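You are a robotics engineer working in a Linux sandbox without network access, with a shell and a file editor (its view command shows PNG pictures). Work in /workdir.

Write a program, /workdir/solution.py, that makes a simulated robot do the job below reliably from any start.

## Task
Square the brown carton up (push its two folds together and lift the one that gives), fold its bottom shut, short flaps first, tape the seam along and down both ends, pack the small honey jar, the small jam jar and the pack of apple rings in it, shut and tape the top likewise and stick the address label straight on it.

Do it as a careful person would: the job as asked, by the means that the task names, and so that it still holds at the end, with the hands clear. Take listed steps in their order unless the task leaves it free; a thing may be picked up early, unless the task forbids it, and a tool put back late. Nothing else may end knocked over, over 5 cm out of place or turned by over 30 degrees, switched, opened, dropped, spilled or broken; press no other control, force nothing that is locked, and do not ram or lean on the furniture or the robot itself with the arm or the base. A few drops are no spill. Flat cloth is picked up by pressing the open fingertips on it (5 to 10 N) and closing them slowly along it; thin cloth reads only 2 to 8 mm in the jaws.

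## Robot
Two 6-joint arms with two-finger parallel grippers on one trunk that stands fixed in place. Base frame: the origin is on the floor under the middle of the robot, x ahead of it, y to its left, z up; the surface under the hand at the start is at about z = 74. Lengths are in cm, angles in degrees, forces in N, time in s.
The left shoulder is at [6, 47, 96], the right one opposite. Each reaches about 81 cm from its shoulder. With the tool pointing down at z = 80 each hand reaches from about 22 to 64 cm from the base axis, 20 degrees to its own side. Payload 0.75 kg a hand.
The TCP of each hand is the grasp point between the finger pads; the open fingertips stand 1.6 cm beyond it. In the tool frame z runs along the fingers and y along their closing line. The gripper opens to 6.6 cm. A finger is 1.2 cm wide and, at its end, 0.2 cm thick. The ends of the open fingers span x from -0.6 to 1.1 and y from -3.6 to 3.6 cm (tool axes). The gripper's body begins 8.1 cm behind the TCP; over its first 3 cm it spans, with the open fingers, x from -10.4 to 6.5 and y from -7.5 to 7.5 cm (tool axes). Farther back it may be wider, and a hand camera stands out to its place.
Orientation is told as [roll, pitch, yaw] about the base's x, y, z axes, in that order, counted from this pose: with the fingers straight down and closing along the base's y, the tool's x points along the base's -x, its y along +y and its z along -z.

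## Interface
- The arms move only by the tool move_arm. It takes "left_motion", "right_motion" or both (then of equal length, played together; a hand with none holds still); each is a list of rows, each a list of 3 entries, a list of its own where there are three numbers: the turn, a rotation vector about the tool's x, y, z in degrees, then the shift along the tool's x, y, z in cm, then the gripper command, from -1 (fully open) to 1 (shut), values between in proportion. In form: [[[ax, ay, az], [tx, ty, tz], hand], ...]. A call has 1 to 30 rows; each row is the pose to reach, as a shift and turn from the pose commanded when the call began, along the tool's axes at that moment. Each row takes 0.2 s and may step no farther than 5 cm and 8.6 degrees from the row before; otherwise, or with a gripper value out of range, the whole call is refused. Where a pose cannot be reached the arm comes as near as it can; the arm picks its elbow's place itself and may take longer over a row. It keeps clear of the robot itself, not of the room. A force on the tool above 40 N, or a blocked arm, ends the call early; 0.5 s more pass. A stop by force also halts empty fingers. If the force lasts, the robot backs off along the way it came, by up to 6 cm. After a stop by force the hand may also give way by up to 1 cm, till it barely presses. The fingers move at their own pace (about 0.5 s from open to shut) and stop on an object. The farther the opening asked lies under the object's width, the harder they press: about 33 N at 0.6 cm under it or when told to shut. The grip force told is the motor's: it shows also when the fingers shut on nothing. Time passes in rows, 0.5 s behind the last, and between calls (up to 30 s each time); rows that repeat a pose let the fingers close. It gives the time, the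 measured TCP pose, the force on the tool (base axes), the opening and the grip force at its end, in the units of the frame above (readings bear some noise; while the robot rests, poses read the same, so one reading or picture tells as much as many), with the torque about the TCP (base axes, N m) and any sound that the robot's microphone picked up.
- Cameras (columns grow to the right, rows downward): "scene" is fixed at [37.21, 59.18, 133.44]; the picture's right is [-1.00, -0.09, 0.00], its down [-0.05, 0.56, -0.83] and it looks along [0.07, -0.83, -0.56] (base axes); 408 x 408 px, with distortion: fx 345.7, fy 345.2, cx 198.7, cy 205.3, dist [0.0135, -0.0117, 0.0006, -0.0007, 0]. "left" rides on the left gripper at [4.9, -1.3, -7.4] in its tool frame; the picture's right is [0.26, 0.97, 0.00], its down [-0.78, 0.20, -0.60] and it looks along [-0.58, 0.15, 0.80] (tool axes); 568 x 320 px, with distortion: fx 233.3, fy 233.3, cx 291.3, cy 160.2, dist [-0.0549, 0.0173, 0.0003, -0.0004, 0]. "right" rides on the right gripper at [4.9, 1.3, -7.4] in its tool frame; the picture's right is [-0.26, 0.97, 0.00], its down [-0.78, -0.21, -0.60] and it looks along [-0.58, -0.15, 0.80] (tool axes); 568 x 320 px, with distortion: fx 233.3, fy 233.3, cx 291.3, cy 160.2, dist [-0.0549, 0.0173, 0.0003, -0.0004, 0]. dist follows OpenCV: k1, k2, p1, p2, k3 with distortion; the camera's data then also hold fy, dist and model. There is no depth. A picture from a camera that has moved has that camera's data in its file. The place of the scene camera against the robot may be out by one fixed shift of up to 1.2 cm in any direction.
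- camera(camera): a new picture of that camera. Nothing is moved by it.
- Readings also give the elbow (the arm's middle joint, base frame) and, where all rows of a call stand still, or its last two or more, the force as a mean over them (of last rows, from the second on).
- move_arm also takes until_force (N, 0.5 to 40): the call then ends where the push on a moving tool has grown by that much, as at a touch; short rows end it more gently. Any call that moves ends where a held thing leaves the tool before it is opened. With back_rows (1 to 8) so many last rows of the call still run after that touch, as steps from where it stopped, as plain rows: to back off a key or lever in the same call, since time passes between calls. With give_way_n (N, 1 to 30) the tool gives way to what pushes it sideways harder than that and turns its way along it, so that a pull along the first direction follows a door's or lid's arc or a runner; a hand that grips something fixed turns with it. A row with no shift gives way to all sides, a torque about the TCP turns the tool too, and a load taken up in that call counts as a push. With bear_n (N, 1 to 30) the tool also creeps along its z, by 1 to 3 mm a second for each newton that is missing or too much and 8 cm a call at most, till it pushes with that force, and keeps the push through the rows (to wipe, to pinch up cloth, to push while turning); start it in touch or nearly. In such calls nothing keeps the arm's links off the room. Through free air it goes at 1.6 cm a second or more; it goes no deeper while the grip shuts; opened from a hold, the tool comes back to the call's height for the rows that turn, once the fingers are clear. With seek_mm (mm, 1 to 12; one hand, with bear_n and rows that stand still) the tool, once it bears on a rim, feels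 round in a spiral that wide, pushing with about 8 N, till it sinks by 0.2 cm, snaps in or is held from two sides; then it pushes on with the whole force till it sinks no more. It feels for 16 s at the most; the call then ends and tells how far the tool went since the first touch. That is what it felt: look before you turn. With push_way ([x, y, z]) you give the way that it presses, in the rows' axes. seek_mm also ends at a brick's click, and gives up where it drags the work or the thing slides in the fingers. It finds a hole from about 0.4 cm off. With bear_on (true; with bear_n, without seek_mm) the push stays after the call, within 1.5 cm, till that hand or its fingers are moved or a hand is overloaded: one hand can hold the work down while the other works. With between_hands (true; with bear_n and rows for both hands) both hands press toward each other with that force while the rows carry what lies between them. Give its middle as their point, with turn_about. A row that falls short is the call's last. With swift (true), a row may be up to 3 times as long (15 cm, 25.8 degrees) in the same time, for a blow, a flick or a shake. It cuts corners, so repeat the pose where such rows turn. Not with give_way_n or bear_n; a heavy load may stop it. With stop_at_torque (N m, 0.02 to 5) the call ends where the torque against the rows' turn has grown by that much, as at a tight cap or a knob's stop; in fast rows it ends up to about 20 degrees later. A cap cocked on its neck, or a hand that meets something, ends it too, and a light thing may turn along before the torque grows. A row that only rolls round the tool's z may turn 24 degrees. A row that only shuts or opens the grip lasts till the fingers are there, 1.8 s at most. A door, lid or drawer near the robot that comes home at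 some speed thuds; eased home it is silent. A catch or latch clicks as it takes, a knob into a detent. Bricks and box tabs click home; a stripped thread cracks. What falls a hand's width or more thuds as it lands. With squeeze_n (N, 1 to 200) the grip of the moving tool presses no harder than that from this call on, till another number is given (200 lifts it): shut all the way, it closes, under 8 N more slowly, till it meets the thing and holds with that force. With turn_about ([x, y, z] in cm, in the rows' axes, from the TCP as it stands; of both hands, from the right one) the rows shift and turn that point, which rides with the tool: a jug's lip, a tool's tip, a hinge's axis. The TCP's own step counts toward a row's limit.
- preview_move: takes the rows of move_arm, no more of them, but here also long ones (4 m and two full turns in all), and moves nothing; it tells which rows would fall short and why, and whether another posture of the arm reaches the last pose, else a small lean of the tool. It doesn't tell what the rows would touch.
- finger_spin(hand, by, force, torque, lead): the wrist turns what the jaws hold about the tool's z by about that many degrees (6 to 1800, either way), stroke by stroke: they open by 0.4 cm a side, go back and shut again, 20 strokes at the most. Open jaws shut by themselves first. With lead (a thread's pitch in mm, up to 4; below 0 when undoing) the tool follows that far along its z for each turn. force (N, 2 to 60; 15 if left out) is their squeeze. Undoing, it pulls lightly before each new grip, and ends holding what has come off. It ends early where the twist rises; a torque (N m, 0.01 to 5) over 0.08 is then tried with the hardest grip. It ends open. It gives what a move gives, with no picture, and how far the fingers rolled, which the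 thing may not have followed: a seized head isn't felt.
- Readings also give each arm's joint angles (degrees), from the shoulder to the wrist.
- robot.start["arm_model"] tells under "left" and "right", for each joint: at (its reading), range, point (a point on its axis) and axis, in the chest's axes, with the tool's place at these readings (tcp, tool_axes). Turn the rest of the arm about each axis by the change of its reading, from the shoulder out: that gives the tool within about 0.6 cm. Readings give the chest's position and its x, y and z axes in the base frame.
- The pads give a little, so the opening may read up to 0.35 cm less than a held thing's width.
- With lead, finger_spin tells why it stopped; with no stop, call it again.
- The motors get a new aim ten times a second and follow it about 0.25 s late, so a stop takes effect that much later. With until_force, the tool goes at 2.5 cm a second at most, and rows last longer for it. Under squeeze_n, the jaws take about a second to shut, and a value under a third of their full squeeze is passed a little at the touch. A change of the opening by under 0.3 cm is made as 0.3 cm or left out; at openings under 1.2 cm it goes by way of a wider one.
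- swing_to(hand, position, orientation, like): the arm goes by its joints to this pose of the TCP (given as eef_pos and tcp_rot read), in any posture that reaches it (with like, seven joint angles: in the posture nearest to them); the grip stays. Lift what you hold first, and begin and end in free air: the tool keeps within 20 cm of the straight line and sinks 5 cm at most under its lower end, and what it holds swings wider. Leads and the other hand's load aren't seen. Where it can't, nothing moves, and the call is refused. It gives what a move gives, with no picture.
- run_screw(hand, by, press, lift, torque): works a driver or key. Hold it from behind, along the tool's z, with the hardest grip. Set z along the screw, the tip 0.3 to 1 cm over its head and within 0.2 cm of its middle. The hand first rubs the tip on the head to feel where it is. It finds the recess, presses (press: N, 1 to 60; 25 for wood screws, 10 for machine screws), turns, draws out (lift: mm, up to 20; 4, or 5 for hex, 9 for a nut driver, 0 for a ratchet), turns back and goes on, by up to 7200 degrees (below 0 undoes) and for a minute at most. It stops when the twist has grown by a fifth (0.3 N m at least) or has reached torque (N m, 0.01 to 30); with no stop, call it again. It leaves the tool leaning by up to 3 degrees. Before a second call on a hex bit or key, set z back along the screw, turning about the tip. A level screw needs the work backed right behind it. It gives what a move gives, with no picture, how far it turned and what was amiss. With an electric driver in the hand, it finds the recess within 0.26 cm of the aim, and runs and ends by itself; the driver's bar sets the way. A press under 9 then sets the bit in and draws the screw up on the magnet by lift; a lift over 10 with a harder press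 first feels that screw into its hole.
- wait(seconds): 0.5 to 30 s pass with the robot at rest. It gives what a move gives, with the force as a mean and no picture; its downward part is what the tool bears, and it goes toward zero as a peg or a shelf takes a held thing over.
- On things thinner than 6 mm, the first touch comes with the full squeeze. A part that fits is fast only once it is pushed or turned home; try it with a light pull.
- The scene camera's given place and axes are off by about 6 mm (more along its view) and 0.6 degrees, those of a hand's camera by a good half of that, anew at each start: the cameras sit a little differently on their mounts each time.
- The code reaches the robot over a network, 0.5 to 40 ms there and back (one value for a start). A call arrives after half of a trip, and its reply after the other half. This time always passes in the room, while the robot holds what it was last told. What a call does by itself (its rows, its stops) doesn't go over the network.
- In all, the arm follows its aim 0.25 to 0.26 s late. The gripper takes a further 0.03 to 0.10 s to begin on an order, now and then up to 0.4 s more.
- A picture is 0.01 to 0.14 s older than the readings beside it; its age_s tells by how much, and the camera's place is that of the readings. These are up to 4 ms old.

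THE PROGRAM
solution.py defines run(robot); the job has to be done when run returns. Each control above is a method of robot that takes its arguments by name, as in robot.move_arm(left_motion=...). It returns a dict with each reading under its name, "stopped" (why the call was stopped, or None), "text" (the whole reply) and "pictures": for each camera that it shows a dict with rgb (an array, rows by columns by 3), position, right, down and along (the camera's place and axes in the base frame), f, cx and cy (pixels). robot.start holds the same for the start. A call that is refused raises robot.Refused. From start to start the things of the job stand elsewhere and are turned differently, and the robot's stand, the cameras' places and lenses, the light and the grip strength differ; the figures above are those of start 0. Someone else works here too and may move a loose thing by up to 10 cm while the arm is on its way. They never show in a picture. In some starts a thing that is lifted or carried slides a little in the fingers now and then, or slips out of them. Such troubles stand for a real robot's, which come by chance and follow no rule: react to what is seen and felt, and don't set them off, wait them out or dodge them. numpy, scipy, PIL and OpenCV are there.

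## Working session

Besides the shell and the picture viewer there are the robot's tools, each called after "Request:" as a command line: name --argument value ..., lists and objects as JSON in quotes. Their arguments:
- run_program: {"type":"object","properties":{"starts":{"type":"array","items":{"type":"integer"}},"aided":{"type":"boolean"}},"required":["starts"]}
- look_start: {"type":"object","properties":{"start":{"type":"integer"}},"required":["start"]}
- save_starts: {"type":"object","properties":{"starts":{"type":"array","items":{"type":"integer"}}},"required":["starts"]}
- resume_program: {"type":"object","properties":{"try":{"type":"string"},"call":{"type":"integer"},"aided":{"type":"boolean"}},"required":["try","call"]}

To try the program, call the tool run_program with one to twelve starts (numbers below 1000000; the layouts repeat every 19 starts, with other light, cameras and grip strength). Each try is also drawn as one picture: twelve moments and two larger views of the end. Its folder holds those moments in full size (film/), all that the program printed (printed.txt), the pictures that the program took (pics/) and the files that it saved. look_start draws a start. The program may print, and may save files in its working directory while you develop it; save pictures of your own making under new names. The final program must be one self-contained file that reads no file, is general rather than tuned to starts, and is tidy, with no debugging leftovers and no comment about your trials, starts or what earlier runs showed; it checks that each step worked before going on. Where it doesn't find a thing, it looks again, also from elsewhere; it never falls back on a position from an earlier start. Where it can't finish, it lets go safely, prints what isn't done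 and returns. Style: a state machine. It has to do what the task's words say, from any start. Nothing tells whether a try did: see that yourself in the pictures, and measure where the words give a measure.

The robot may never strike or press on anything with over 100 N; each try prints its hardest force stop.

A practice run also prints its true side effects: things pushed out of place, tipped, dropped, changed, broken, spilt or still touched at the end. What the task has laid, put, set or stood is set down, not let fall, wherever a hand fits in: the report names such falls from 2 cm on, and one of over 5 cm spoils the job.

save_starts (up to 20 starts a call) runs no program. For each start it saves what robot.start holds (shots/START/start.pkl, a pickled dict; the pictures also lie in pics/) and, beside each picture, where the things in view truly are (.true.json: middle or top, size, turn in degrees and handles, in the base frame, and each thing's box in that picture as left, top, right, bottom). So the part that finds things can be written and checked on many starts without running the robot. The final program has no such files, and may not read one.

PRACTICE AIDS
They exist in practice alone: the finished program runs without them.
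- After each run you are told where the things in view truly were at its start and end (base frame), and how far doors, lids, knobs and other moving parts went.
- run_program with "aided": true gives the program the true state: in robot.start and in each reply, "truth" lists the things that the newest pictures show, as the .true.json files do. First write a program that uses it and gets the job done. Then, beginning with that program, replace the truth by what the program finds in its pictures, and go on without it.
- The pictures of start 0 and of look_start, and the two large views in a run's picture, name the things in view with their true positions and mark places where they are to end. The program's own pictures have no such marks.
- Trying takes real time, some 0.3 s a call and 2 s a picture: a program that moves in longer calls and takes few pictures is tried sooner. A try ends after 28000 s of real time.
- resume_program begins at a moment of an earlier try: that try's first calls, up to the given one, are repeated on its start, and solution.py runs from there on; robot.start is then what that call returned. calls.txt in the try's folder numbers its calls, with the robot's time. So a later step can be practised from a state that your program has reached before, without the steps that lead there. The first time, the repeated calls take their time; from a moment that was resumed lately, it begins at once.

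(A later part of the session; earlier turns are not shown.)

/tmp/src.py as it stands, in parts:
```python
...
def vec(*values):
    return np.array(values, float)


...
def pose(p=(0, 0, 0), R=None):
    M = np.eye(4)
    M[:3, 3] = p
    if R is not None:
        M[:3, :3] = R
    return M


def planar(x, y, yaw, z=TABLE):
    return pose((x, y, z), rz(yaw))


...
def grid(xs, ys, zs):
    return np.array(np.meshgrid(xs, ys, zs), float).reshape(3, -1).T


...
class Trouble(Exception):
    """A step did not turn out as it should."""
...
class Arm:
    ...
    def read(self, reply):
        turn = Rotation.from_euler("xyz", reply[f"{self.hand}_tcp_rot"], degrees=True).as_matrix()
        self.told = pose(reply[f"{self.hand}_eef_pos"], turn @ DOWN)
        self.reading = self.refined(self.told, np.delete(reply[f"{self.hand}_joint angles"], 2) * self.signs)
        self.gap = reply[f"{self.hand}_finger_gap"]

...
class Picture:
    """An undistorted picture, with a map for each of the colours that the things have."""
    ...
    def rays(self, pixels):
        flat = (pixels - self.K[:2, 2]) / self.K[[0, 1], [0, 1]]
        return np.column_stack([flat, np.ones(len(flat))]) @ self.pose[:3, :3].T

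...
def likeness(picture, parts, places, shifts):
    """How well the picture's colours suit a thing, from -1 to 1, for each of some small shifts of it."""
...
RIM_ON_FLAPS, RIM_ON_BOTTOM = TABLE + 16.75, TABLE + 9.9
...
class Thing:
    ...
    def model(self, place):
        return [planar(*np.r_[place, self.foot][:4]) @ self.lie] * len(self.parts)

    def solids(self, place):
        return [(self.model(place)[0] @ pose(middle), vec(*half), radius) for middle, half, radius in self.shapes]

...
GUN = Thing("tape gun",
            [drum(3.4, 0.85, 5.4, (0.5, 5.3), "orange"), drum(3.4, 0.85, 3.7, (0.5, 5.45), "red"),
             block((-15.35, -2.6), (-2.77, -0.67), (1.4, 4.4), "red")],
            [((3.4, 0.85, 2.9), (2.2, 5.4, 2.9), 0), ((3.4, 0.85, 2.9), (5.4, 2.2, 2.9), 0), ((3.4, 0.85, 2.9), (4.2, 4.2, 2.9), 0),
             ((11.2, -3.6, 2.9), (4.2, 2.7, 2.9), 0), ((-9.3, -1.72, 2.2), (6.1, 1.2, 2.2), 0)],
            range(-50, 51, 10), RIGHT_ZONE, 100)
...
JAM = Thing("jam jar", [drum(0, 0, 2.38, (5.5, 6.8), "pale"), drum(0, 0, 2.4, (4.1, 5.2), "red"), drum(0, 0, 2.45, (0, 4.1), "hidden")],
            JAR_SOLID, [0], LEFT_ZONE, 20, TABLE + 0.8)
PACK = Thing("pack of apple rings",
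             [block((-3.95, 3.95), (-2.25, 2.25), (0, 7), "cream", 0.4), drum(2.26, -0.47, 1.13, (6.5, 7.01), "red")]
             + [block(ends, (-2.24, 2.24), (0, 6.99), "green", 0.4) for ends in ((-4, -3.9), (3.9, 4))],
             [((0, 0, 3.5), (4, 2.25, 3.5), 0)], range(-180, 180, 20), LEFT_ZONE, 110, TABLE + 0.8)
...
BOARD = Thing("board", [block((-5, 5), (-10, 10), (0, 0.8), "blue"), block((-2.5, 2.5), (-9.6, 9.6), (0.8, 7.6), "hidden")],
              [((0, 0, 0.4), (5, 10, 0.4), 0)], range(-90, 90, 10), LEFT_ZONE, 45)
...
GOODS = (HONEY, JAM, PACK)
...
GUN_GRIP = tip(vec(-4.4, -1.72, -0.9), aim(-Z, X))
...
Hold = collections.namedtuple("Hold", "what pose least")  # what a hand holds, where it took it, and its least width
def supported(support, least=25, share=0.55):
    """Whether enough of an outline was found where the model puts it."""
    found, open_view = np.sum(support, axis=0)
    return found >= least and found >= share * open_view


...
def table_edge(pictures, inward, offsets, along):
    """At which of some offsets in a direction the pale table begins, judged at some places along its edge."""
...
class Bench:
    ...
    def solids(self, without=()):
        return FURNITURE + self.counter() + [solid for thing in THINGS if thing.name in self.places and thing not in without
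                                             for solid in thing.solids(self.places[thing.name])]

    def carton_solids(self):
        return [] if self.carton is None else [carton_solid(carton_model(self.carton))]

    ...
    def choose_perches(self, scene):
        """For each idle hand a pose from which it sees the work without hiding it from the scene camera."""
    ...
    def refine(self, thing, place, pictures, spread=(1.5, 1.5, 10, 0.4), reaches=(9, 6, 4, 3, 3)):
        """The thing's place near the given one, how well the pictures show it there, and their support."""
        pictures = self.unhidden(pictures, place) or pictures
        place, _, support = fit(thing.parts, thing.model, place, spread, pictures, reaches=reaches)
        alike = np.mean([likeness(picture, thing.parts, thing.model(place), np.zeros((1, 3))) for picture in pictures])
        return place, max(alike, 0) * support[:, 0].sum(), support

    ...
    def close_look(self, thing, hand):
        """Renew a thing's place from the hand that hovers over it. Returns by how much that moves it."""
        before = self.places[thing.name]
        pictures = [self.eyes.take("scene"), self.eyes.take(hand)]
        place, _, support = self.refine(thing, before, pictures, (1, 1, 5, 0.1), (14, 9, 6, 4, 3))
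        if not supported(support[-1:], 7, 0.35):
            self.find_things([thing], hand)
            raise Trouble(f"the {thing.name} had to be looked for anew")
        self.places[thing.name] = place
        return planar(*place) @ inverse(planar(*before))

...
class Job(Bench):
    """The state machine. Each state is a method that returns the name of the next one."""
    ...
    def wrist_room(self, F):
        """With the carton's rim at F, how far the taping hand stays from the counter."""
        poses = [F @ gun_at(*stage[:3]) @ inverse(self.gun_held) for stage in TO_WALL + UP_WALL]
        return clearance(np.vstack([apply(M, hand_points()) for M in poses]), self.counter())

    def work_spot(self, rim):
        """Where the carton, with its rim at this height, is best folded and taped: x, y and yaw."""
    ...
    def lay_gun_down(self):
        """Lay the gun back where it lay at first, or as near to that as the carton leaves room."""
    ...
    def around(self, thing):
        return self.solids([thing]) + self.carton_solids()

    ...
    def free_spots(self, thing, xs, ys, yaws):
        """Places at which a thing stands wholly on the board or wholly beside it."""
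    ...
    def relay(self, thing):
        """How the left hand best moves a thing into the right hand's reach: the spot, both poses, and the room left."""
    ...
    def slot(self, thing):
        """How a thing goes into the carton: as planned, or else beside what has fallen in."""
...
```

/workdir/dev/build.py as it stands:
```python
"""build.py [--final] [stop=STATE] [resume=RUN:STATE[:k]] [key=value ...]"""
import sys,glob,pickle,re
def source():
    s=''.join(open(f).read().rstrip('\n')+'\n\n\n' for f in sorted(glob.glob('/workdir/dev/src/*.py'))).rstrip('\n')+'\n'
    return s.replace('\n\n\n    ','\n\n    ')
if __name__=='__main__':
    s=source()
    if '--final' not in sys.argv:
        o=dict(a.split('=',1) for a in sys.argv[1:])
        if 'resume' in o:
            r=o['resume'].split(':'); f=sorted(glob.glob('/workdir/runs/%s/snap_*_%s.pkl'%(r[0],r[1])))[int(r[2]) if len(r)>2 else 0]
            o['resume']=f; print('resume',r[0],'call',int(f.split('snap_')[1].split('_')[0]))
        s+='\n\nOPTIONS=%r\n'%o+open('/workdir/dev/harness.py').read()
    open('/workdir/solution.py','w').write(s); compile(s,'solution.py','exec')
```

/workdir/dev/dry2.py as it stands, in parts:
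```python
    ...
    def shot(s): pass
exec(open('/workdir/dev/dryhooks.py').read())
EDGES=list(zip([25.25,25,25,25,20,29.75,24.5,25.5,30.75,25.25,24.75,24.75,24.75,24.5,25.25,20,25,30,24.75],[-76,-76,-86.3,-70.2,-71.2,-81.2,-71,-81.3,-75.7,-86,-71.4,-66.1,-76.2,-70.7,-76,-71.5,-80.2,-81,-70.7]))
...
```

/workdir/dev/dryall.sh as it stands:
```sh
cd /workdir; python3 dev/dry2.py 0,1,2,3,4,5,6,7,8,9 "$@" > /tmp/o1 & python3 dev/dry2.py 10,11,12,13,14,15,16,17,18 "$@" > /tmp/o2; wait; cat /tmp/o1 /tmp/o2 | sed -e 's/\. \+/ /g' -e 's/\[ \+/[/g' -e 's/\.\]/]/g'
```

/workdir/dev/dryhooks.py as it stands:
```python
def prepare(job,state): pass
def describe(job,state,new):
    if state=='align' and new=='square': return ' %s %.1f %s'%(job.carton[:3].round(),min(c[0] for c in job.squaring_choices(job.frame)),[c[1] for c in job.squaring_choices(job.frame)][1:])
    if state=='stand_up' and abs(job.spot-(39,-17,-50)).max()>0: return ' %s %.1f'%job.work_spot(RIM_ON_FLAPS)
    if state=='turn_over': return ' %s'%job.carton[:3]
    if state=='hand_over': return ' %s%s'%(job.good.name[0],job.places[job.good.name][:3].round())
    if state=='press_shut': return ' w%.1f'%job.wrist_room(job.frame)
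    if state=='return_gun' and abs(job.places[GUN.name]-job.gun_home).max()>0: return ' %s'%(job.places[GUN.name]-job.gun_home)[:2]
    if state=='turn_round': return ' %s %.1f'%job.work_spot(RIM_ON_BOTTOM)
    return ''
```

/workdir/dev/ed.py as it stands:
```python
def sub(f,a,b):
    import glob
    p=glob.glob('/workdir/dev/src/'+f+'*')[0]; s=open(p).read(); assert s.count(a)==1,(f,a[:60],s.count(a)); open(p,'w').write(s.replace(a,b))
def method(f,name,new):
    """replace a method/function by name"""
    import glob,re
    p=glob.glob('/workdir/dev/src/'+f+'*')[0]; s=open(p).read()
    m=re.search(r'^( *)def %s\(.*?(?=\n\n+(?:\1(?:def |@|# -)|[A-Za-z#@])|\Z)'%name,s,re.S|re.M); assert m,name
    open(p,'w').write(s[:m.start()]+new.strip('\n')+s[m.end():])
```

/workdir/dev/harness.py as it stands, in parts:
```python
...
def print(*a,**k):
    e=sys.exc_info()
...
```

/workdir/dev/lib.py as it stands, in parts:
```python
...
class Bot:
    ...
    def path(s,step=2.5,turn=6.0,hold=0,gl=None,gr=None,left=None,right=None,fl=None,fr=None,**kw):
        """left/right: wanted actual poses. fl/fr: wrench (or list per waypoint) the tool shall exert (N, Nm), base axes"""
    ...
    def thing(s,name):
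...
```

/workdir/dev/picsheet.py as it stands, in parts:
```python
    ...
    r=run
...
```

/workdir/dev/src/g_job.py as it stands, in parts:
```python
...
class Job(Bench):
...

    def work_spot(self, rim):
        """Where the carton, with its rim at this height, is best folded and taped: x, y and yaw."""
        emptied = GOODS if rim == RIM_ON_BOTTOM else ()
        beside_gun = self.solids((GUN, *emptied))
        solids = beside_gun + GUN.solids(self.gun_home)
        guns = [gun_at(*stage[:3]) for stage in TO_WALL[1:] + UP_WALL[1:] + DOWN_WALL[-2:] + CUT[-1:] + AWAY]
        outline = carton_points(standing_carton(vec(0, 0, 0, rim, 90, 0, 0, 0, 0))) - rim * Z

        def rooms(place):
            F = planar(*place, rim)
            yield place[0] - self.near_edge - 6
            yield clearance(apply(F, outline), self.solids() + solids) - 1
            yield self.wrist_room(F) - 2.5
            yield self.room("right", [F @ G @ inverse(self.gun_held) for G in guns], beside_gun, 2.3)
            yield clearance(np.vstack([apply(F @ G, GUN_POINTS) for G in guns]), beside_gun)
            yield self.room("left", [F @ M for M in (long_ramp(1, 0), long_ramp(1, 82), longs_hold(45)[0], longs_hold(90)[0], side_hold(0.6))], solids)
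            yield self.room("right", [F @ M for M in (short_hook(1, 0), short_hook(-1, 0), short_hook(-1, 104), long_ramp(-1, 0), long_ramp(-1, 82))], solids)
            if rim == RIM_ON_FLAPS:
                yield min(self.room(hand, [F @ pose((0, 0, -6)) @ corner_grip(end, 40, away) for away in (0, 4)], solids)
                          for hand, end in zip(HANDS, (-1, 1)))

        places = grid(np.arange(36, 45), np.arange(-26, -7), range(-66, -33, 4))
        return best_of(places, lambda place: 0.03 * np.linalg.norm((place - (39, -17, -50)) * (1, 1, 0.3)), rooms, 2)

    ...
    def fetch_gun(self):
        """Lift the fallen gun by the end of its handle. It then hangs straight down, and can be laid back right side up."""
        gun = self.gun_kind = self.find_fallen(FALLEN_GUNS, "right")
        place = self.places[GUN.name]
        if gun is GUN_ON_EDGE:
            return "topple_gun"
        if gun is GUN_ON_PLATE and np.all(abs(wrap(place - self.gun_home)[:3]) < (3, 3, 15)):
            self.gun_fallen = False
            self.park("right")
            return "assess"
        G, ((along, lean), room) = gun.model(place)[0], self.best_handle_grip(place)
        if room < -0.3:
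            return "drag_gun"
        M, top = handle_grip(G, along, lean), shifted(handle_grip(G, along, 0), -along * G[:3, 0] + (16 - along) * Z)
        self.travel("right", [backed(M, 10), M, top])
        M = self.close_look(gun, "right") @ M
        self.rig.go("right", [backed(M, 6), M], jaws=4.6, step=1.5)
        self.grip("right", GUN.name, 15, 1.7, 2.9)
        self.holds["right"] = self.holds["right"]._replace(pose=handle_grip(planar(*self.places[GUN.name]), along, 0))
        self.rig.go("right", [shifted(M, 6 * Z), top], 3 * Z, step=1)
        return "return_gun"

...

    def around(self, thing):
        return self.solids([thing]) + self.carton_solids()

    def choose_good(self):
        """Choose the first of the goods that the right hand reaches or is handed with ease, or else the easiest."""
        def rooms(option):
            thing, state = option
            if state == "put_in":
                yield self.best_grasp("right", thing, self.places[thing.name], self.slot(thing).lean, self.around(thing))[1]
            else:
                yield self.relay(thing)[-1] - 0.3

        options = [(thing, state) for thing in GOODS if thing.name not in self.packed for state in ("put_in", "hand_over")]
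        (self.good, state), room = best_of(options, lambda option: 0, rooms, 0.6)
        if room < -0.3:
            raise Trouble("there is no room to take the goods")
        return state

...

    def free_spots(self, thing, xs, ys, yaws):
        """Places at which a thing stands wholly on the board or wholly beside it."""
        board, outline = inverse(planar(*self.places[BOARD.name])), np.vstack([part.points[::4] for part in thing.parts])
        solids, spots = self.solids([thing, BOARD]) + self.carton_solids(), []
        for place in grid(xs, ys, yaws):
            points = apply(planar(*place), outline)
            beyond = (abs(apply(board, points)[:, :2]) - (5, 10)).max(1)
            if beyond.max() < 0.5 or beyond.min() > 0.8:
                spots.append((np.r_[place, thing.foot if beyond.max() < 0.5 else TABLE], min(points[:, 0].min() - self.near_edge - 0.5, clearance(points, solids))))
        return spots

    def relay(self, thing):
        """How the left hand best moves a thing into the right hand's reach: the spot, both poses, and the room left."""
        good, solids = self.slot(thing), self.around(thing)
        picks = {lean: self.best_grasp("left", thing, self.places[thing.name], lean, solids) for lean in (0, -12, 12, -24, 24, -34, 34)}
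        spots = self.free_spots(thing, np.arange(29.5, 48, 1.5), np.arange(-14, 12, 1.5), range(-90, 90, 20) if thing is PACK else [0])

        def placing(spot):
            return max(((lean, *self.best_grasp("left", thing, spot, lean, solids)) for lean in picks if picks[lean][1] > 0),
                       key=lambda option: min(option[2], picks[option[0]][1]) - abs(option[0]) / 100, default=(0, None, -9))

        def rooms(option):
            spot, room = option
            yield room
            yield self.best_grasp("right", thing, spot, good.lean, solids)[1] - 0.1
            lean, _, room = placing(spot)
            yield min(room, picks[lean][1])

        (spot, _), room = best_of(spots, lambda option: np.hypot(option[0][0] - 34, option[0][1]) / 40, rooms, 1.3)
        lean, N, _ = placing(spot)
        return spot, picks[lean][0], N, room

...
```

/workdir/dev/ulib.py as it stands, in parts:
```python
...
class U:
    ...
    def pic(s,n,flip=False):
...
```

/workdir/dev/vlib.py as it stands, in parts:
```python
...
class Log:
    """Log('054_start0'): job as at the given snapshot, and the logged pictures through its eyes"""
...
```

```bash
cd /workdir; python3 - <<'E'
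exec(open('/workdir/dev/ed.py').read())
sub('g',"""    def work_spot(self, rim):""","""    def work_spot(self, rim, leftmost=-8):""")
sub('g',"np.arange(-26, -7), range(-66, -33, 4))","np.arange(-26, leftmost + 1), range(-66, -33, 4))")
sub('g',"""    def around(self, thing):
        return self.solids([thing]) + self.carton_solids()
""","""    def around(self, *things):
        return self.solids(things) + self.carton_solids()
""")
sub('g',"""        if room < -0.3:
            raise Trouble("there is no room to take the goods")
""","""        if room < -0.3 or not self.packed and self.relay(PACK, GOODS)[-1] < 0.8:
            spot, room_there = self.work_spot(RIM_ON_BOTTOM, self.spot[1] - 3)
            if room_there > 1:
                self.spot = spot
                return "turn_round"
        if room < -0.3:
            raise Trouble("there is no room to take the goods")
""")
sub('g','''"""Choose the first of the goods that the right hand reaches or is handed with ease, or else the easiest."""''','''"""Choose the first of the goods that the right hand reaches or is handed with ease, or else the easiest.

        A carton that leaves too little room for handing them over is moved aside, if possible while it is empty.
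        """''')
sub('g',"""    def free_spots(self, thing, xs, ys, yaws):""","""    def free_spots(self, thing, xs, ys, yaws, gone=()):""")
sub('g',"solids, spots = self.solids([thing, BOARD]) + self.carton_solids(), []","solids, spots = self.around(thing, BOARD, *gone), []")
sub('g',"""    def relay(self, thing):""","""    def relay(self, thing, gone=()):""")
sub('g',"good, solids = self.slot(thing), self.around(thing)\n        picks","good, solids = self.slot(thing), self.around(thing, *gone)\n        picks")
sub('g',"range(-90, 90, 20) if thing is PACK else [0])","range(-90, 90, 20) if thing is PACK else [0], gone)")
s=open('dev/dryhooks.py').read()
s=s.replace("return ' %s %.1f'%job.work_spot(RIM_ON_BOTTOM)","return ' %s'%job.spot")
open('dev/dryhooks.py','w').write(s)
E
bash dev/dryall.sh | sed -e 's/clear_gun \[[^]]*\]/cg/' -e 's/align[^|]*|//' -e 's/hand_over //g' -e 's/press_shut //g' -e 's/turn_//g'
```

```text
0  w12.9 | over [39 -17 -130] | round [39 -17 -50] | h[36 1 51] | j[34 1 21] | p[30 -0 90] | w12.9 n=377
1  w12.9 | over [41 -18 -130] | round [39 -17 -50] | j[34 4 -138] | p[34 4 -170] | w12.9 n=362
2  w23.2 | over [37 -26 -120] | round [39 -17 -50] | h[40 2 171] | w23.2 n=351
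3  w7.1 | over [39 -17 -125] | round [39 -17 -50] | h[32 1 11] | j[34 1 116] | p[34 2 -70] | w7.1 n=376
4 cg |  stand_up [39 -16 -50] 2.0 | w9.1 | over [36 -22 -135] | round [38 -17 -50] | h[34 1 31] | j[34 1 46] | p[34 2 -30] | w8.1 n=387
5  w18.3 | over [40 -18 -125] | round [39 -17 -50] | h[36 1 -104] | j[34 1 -104] | p[37 2 50] | w18.3 n=378
6  w7.9 | over [39 -19 -125] | round [39 -17 -50] | h[36 1 172] | j[34 1 157] | p[32 2 -10] | w7.9 n=376
7  w18.2 | over [40 -19 -125] | round [39 -17 -50] | round [37 -20 -46] | h[34 -0 76] | j[34 -0 76] | p[32 -0 -30] | w16.6 n=387
8 cg |  w13.0 | regun [easr -5.5@2003] | over [39 -21 -125] | round [39 -17 -50] | round [38 -20 -46] | h[36 -0 -95] | j[36 -0 -110] | p[38 -0 110] | w11.1 n=395
9  w22.9 | over [42 -25 -110] | round [39 -17 -50] | h[40 2 -12] | w22.9 n=352
10 cg |  w8.3 | over [39 -17 -140] | round [39 -17 -50] | h[36 1 67] | j[34 1 157] | p[32 2 150] | w8.3 n=385
11 cg |  stand_up [39 -16 -46] 2.0 | w5.4 | over [38 -16 -125] | round [38 -16 -46] | h[34 2 -119] | j[34 2 -119] | p[32 2 70] | w5.4 n=389
12  w13.1 | over [38 -17 -125] | round [39 -17 -50] | h[32 1 -14] | j[34 1 91] | p[34 2 -70] | w13.1 n=375
13 cg |  w7.6 | over [39 -17 -125] | round [39 -17 -50] | h[32 1 -30] | j[34 1 75] | p[34 2 110] | w7.6 n=383
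14  w12.9 | over [39 -18 -125] | round [39 -17 -50] | h[32 1 167] | j[34 1 -103] | p[34 2 -30] | w12.9 n=373
15  w8.4 | over [36 -18 -125] | round [39 -17 -50] | h[32 1 -34] | j[34 1 71] | p[34 2 110] | w8.4 n=376
16 cg |  stand_up [38 -20 -46] 2.0 | w15.5 | over [41 -22 -135] | round [37 -20 -46] | h[43 -0 -101] | p[34 1 -90] | w15.5 n=375
17  w18.1 | over [37 -18 -125] | round [39 -17 -50] | h[36 1 -144] | j[36 1 -129] | p[36 4 -90] | w18.1 n=378
18  w7.6 | over [39 -17 -125] | round [39 -17 -50] | h[32 1 166] | j[34 1 -104] | p[34 2 110] | w7.6 n=375
```

```bash
cd /workdir; for s in 400 401 402 403 404 405 406 408 409 411; do echo "== $s"; cat runs/086_start$s/printed.txt | cut -c1-150; done; ls runs/086_start405/pics | grep png | sort -n | awk -F_ '$1>560 && $1<720' | tr '\n' ' '
```

```text
== 400
The label lies 1 degrees off the seam's direction.
== 401
The label lies 1 degrees off the seam's direction.
== 402
The label lies 1 degrees off the seam's direction.
== 403
The label lies 2 degrees off the seam's direction.
== 404
The label lies 2 degrees off the seam's direction.
== 405
put_in: the right hand is held up on its way to the jam jar
The label lies 1 degrees off the seam's direction.
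== 406
put_in: stopped in row 5 (right hand): the held thing left the tool; the commanded pose is now the measured one
The label lies 0 degrees off the seam's direction.
== 408
hand_over: stopped in row 4 (left hand): the held thing left the tool; the commanded pose is now the measured one
The label lies 0 degrees off the seam's direction.
== 409
The label lies 1 degrees off the seam's direction.
== 411
align: stopped in row 7 (right hand): the force on the tool passed its limit at 44 N (the readings are from after the stop); the commanded pose is now
The label lies 1 degrees off the seam's direction.
566_scene.png 568_left.png 570_right.png 573_scene.png 575_left.png 586_scene.png 588_left.png 590_right.png 595_scene.png 597_right.png 603_scene.png 605_left.png 607_right.png 608_scene.png 611_left.png 615_left.png 618_left.png 621_left.png 623_scene.png 625_left.png 627_right.png 632_scene.png 634_right.png 639_scene.png 641_left.png 649_scene.png 651_left.png 653_right.png 656_scene.png 658_left.png 668_scene.png 670_left.png 672_right.png 677_scene.png 679_right.png 684_scene.png 686_left.png 694_scene.png 696_left.png 698_right.png 701_scene.png 703_left.png 712_scene.png 714_left.png 716_right.png 718_scene.png 
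```

```bash
cd /workdir; python3 dev/picsheet.py 086_start405 3 0.9 586 595 597 603 623 634
```

```text
(no output)
```

View /workdir/view/a.png

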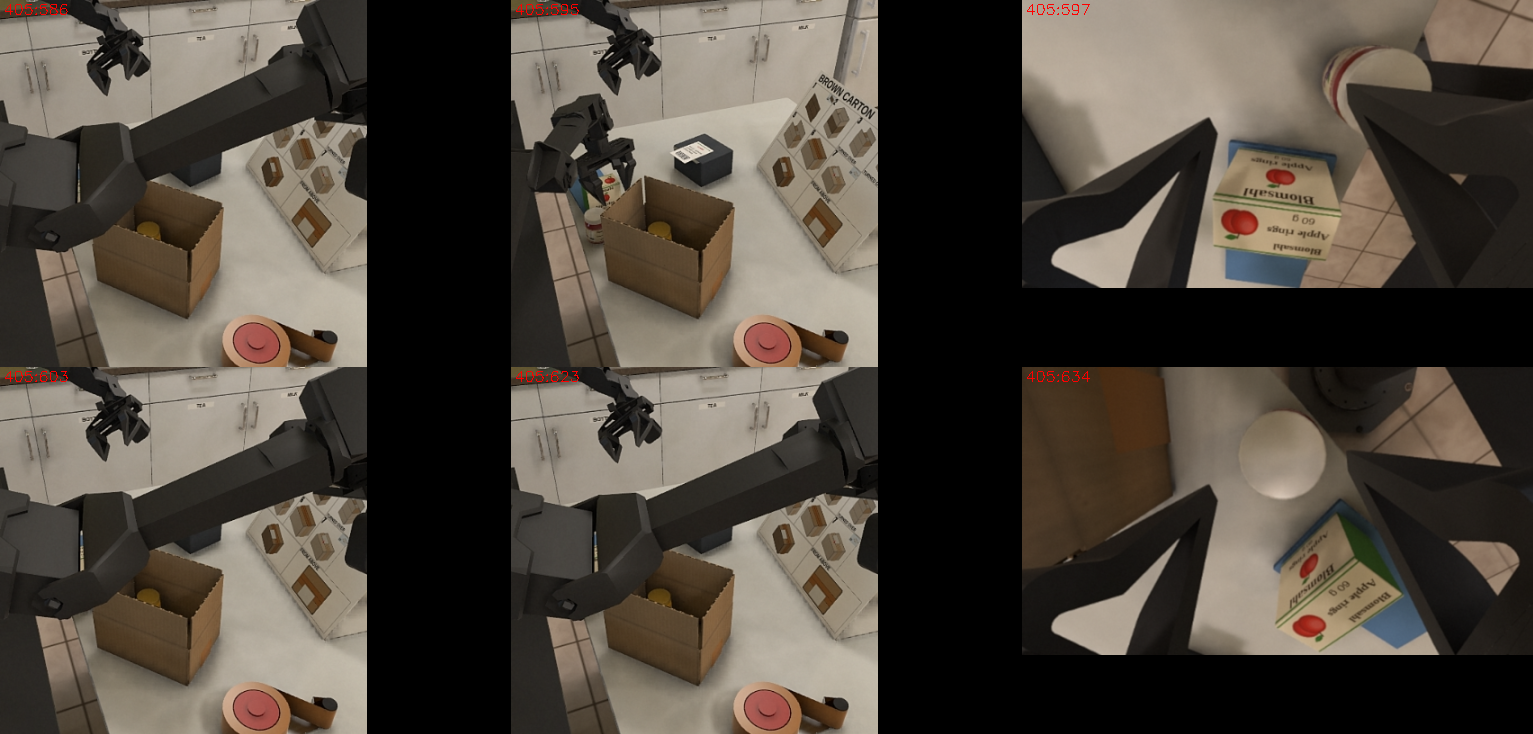

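```bash
cd /workdir; cat > /tmp/cl.py <<'E'
exec(open('/workdir/dev/ulib.py').read())
def stats(job,thing,before,P):
    place,_,support=job.refine(thing,before,P,(1,1,5,0.1),(14,9,6,4,3))
    al=likeness(P[-1],thing.parts,thing.model(place),np.zeros((1,3)))[0]
    sh=grid(np.arange(-6,6.1,1),np.arange(-6,6.1,1),[0]); sc=likeness(P[-1],thing.parts,thing.model(place),sh); i=sc.argmax()
    return '%s d%.1f sup%s like %.2f best %.2f at %.0f'%(thing.name[:4],np.linalg.norm((place-before)[:2]),support[-1].tolist(),al,sc[i],np.linalg.norm(sh[i]))
u=U('086_start405'); job=u.job; job.carton=vec(39.5,-17.3,-50,RIM_ON_BOTTOM,90,0,0,0,0)
P=[u.pic(595),u.pic(597)]
for b in ((34,1,0,74),(35.5,1,0,74),(32.5,1,0,74)): print(stats(job,JAM,vec(*b),P))
p=P[1]; r=p.rays(np.array([[390.,85]]))[0]; print(p.pose[:3,3]+r*(80.8-p.pose[2,3])/r[2])
for run in sorted(glob.glob('/workdir/runs/08[45]_start*')):
    run=os.path.basename(run); out=[]
    for state in ('hand_over','put_in'):
        for k in range(len(glob.glob('/workdir/runs/%s/snap_*_%s.pkl'%(run,state)))):
            l=Log(run,state,k); E=[e for e in l.log if e['kind']=='pic' and e['n']>l.snap['n'] and e['state']==state][:2]
            if len(E)<2 or E[1]['n']>l.snap['n']+14: continue
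            out.append(stats(l.job,l.job.good,l.job.places[l.job.good.name],[l.pic(e) for e in E]))
    print(run[4:],' | '.join(o for o in out if float(o.split('like ')[1][:5])<0.45 or int(o.split('at ')[1])>1),len(out),flush=True)
E
timeout 550 python3 /tmp/cl.py
```

```text
jam  d0.7 sup[10, 27] like 0.12 best 0.27 at 6
jam  d0.6 sup[10, 33] like 0.13 best 0.19 at 7
jam  d0.1 sup[10, 26] like 0.11 best 0.22 at 7
[29.44 -1.34 80.8 ]
start17 jam  d0.3 sup[36, 46] like 0.34 best 0.34 at 0 | jam  d0.3 sup[28, 28] like 0.16 best 0.24 at 7 | pack d0.3 sup[101, 127] like 0.35 best 0.35 at 0 6
start29 hone d0.4 sup[12, 19] like 0.40 best 0.40 at 0 | jam  d0.2 sup[29, 26] like 0.24 best 0.28 at 6 6
start303 jam  d0.3 sup[29, 30] like 0.10 best 0.24 at 5 6
start304  2
start307 jam  d0.2 sup[33, 33] like 0.18 best 0.30 at 6 | pack d0.7 sup[14, 104] like -0.16 best 0.17 at 6 | pack d0.6 sup[90, 102] like 0.37 best 0.37 at 0 8
start309 jam  d0.0 sup[39, 45] like 0.42 best 0.42 at 0 | jam  d0.1 sup[28, 28] like 0.08 best 0.25 at 6 6
start310 jam  d0.5 sup[30, 26] like 0.16 best 0.25 at 6 6
start311 jam  d0.0 sup[28, 25] like 0.40 best 0.40 at 0 6
start312 jam  d0.1 sup[30, 29] like 0.27 best 0.29 at 6 6
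start313  4
start314 hone d0.2 sup[13, 20] like 0.34 best 0.34 at 0 | jam  d0.7 sup[30, 27] like 0.18 best 0.22 at 6 | pack d0.2 sup[110, 126] like 0.36 best 0.36 at 0 7
start316  0
start17 jam  d0.2 sup[37, 44] like 0.34 best 0.34 at 0 | jam  d0.1 sup[28, 28] like 0.16 best 0.23 at 7 4
start29  1
start303 jam  d0.2 sup[34, 36] like 0.44 best 0.44 at 0 | jam  d0.4 sup[29, 30] like 0.07 best 0.19 at 5 8
start304 jam  d0.2 sup[30, 30] like 0.25 best 0.34 at 6 6
start307 jam  d0.5 sup[31, 31] like 0.12 best 0.25 at 6 | pack d0.4 sup[90, 105] like 0.34 best 0.34 at 0 6
start309 jam  d0.0 sup[36, 38] like 0.42 best 0.42 at 0 | jam  d0.1 sup[28, 28] like 0.10 best 0.24 at 6 6
start310 jam  d0.4 sup[29, 26] like 0.13 best 0.21 at 6 6
start311 jam  d0.3 sup[30, 29] like 0.35 best 0.35 at 0 8
start312 jam  d0.2 sup[31, 29] like 0.26 best 0.30 at 6 4
start313  12
start314 hone d0.3 sup[10, 19] like 0.16 best 0.16 at 0 | jam  d0.3 sup[27, 24] like 0.27 best 0.27 at 0 | pack d0.3 sup[98, 122] like 0.41 best 0.41 at 0 7
start316 jam  d0.1 sup[31, 32] like 0.08 best 0.25 at 6 6
```

```bash
cd /workdir; cat > /tmp/cl2.py <<'E'
exec(open('/workdir/dev/ulib.py').read())
R=collections.defaultdict(list)
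for run in sorted(glob.glob('/workdir/runs/%s_start*'%sys.argv[1])):
    run=os.path.basename(run)
    for state in ('hand_over','put_in'):
        for k in range(len(glob.glob('/workdir/runs/%s/snap_*_%s.pkl'%(run,state)))):
            try: l=Log(run,state,k)
            except Exception as e: continue
            E=[e for e in l.log if e['kind']=='pic' and e['n']>l.snap['n'] and e['state']==state][:2]
            if len(E)<2 or E[1]['n']>l.snap['n']+14: continue
            th=l.job.good; b=l.job.places[th.name]
            place,_,s=l.job.refine(th,b,[l.pic(e) for e in E],(1,1,5,0.1),(14,9,6,4,3))
            R[th.name].append((round(s[-1][0]/max(s[-1][1],1),2),int(s[-1][0]),run[2]+':'+run[9:]))
for k,v in R.items(): print(k,len(v),[(float(a),b,c) for a,b,c in sorted(v)[:8]])
E
timeout 550 python3 /tmp/cl2.py '08[45]' > /tmp/o1 & timeout 550 python3 /tmp/cl2.py '07[46]' > /tmp/o2; wait; cat /tmp/o1 /tmp/o2
```

```text
honey jar 47 [(0.53, 10, '5:314'), (0.58, 11, '5:310'), (0.63, 12, '4:29'), (0.63, 12, '4:310'), (0.65, 13, '4:314'), (0.67, 14, '4:17'), (0.71, 17, '5:17'), (0.77, 17, '5:17')]
jam jar 41 [(0.78, 36, '4:17'), (0.84, 37, '5:17'), (0.87, 39, '4:309'), (0.88, 36, '5:314'), (0.93, 39, '5:311'), (0.94, 34, '5:303'), (0.95, 36, '5:309'), (0.95, 38, '4:303')]
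pack of apple rings 49 [(0.13, 14, '4:307'), (0.72, 93, '5:303'), (0.77, 74, '5:313'), (0.78, 93, '5:311'), (0.8, 98, '5:314'), (0.8, 101, '4:17'), (0.8, 103, '4:313'), (0.82, 90, '4:310')]
jam jar 41 [(0.87, 34, '4:27'), (0.87, 40, '6:201'), (0.88, 38, '6:207'), (0.92, 36, '4:33'), (0.94, 34, '4:31'), (0.94, 34, '4:37'), (0.94, 34, '6:204'), (0.94, 34, '6:208')]
pack of apple rings 44 [(0.07, 9, '4:31'), (0.53, 56, '6:203'), (0.54, 65, '4:37'), (0.57, 51, '4:33'), (0.59, 52, '6:204'), (0.62, 72, '4:26'), (0.62, 79, '6:207'), (0.63, 81, '6:210')]
honey jar 43 [(0.6, 12, '4:29'), (0.67, 12, '4:20'), (0.67, 14, '6:207'), (0.68, 13, '6:200'), (0.7, 14, '6:206'), (0.73, 16, '4:27'), (0.73, 16, '6:208'), (0.74, 14, '6:210')]
```

```bash
cd /workdir; python3 - <<'E'
exec(open('/workdir/dev/ed.py').read())
sub('f',"        if not supported(support[-1:], 7, 0.35):\n","        if not supported(support[-1:], 7, 0.6 if thing is JAM else 0.35):  # any pale edge passes for a white lid\n")
E
cat > /tmp/t1.py <<'E'
exec(open('/workdir/dev/ulib.py').read())
for r in ('086_start407','086_start410','086_start408','083_start300'):
    u=U(r); P=[u.pic(n) for n in u.ns[1:21]]; t=time.time()
    a=table_edge(P,X,np.arange(18,38,.25),np.arange(-50,26,2)); b=table_edge(P,Y,np.arange(-95,-58,.25),a+np.arange(3,22,.5)); print(r,a,b,'%.1fs'%(time.time()-t))
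job=u.job; job.near_edge,job.right_edge=24.75,-66.25
job.gun_home=vec(48.7,-34.8,16,74); job.places[GUN.name]=job.gun_home+(0,-15,0,0)
job.holds['right']=Hold(GUN.name,planar(*job.places[GUN.name])@pose(2.9*Z)@GUN_GRIP,1.7)
job.rig.glide=lambda *a,**k:None; job.rig.go=lambda *a,**k:None; job.release=lambda *a:None
for c in ((40.43,-19.42,-58,RIM_ON_FLAPS),(39,-16,-46,RIM_ON_FLAPS),(40.5,-17.5,-51,RIM_ON_FLAPS),(38,-16,-46,RIM_ON_BOTTOM),(39.5,-18.5,-54,RIM_ON_BOTTOM)):
    job.carton=np.r_[c,90,90,90,90,90]; job.places[GUN.name]=job.gun_home+(0,-15,0,0); t=time.time()
    job.lay_gun_down(); print(c,'wrist %.1f'%job.wrist_room(job.frame),job.places[GUN.name]-job.gun_home,'%.1fs'%(time.time()-t))
E
python3 /tmp/t1.py; python3 - <<'E'
import pickle
L=pickle.load(open('/workdir/dev/layouts.pkl','rb')); print({i:[round(float(v)) for v in L[i]['places']['tape gun'][:3]] for i in range(19)})
E
cat > /tmp/t2.py <<'E'
exec(open('/workdir/dev/vlib.py').read())
# perches before/after the counter rule
for st in range(100,119):
    s=pickle.load(open('/workdir/shots/%d/start.pkl'%st,'rb'))
    class R: start=s
    out=[]
    for e in (-200,-66):
        j=Job(R); j.right_edge=e; j.choose_perches(Picture('scene',s['pictures']['scene'])); out.append(j.perches['right'])
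    print(st%19,out[0][:3,3].round(), 'same' if np.allclose(*out) else out[1][:3,3].round(),end=' | ')
E
python3 /tmp/t2.py
```

```text
086_start407 30.75 -75.5 0.0s
086_start410 24.75 -66.5 0.0s
086_start408 25.25 -85.75 0.0s
083_start300 20.0 -71.5 0.0s
(40.43, -19.42, -58, 90.75) wrist -1.3 [ 1.5 -1.5  0.   0. ] 0.0s
(39, -16, -46, 90.75) wrist 5.6 [0. 0. 0. 0.] 0.0s
(40.5, -17.5, -51, 90.75) wrist 2.4 [ 0.  -1.5  0.   0. ] 0.0s
(38, -16, -46, 83.9) wrist 5.6 [0. 0. 0. 0.] 0.0s
(39.5, -18.5, -54, 83.9) wrist 0.5 [0. 0. 0. 0.] 0.0s
{0: [44, -48, 5], 1: [44, -46, 3], 2: [45, -56, 10], 3: [44, -44, 17], 4: [42, -38, 19], 5: [51, -54, 2], 6: [44, -44, 6], 7: [45, -50, 15], 8: [52, -45, 0], 9: [46, -54, -5], 10: [43, -37, 10], 11: [48, -36, 17], 12: [46, -50, 1], 13: [45, -41, 17], 14: [45, -46, 5], 15: [43, -42, 10], 16: [45, -52, 5], 17: [49, -53, 8], 18: [46, -42, -10]}
5 [ 40. -42. 119.] same | 6 [ 47. -45. 105.] [ 47. -41. 120.] | 7 [ 42. -39. 104.] same | 8 [ 42. -39. 104.] same | 9 [ 42. -39. 104.] same | 10 [ 42. -39. 104.] same | 11 [ 42. -39. 104.] same | 12 [ 42. -39. 104.] same | 13 [ 31. -41. 119.] same | 14 [ 42. -39. 104.] same | 15 [ 47. -41. 120.] same | 16 [ 47. -41. 120.] same | 17 [ 47. -41. 120.] same | 18 [ 47. -41. 120.] same | 0 [ 42. -39. 105.] same | 1 [ 47. -46. 112.] [ 47. -41. 112.] | 2 [ 47. -41. 120.] same | 3 [ 42. -39. 104.] same | 4 [ 42. -39. 104.] same | 
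```

```bash
cd /workdir; python3 dev/build.py --final; cp solution.py dev/final_087.py; rm -rf dev/src_087; cp -r dev/src dev/src_087; wc solution.py; python3 -c "import ast;ast.parse(open('solution.py').read())"; ls
```

```text
  2438  15922 126467 solution.py
dev
pics
runs
shots
solution.py
start0
view
```

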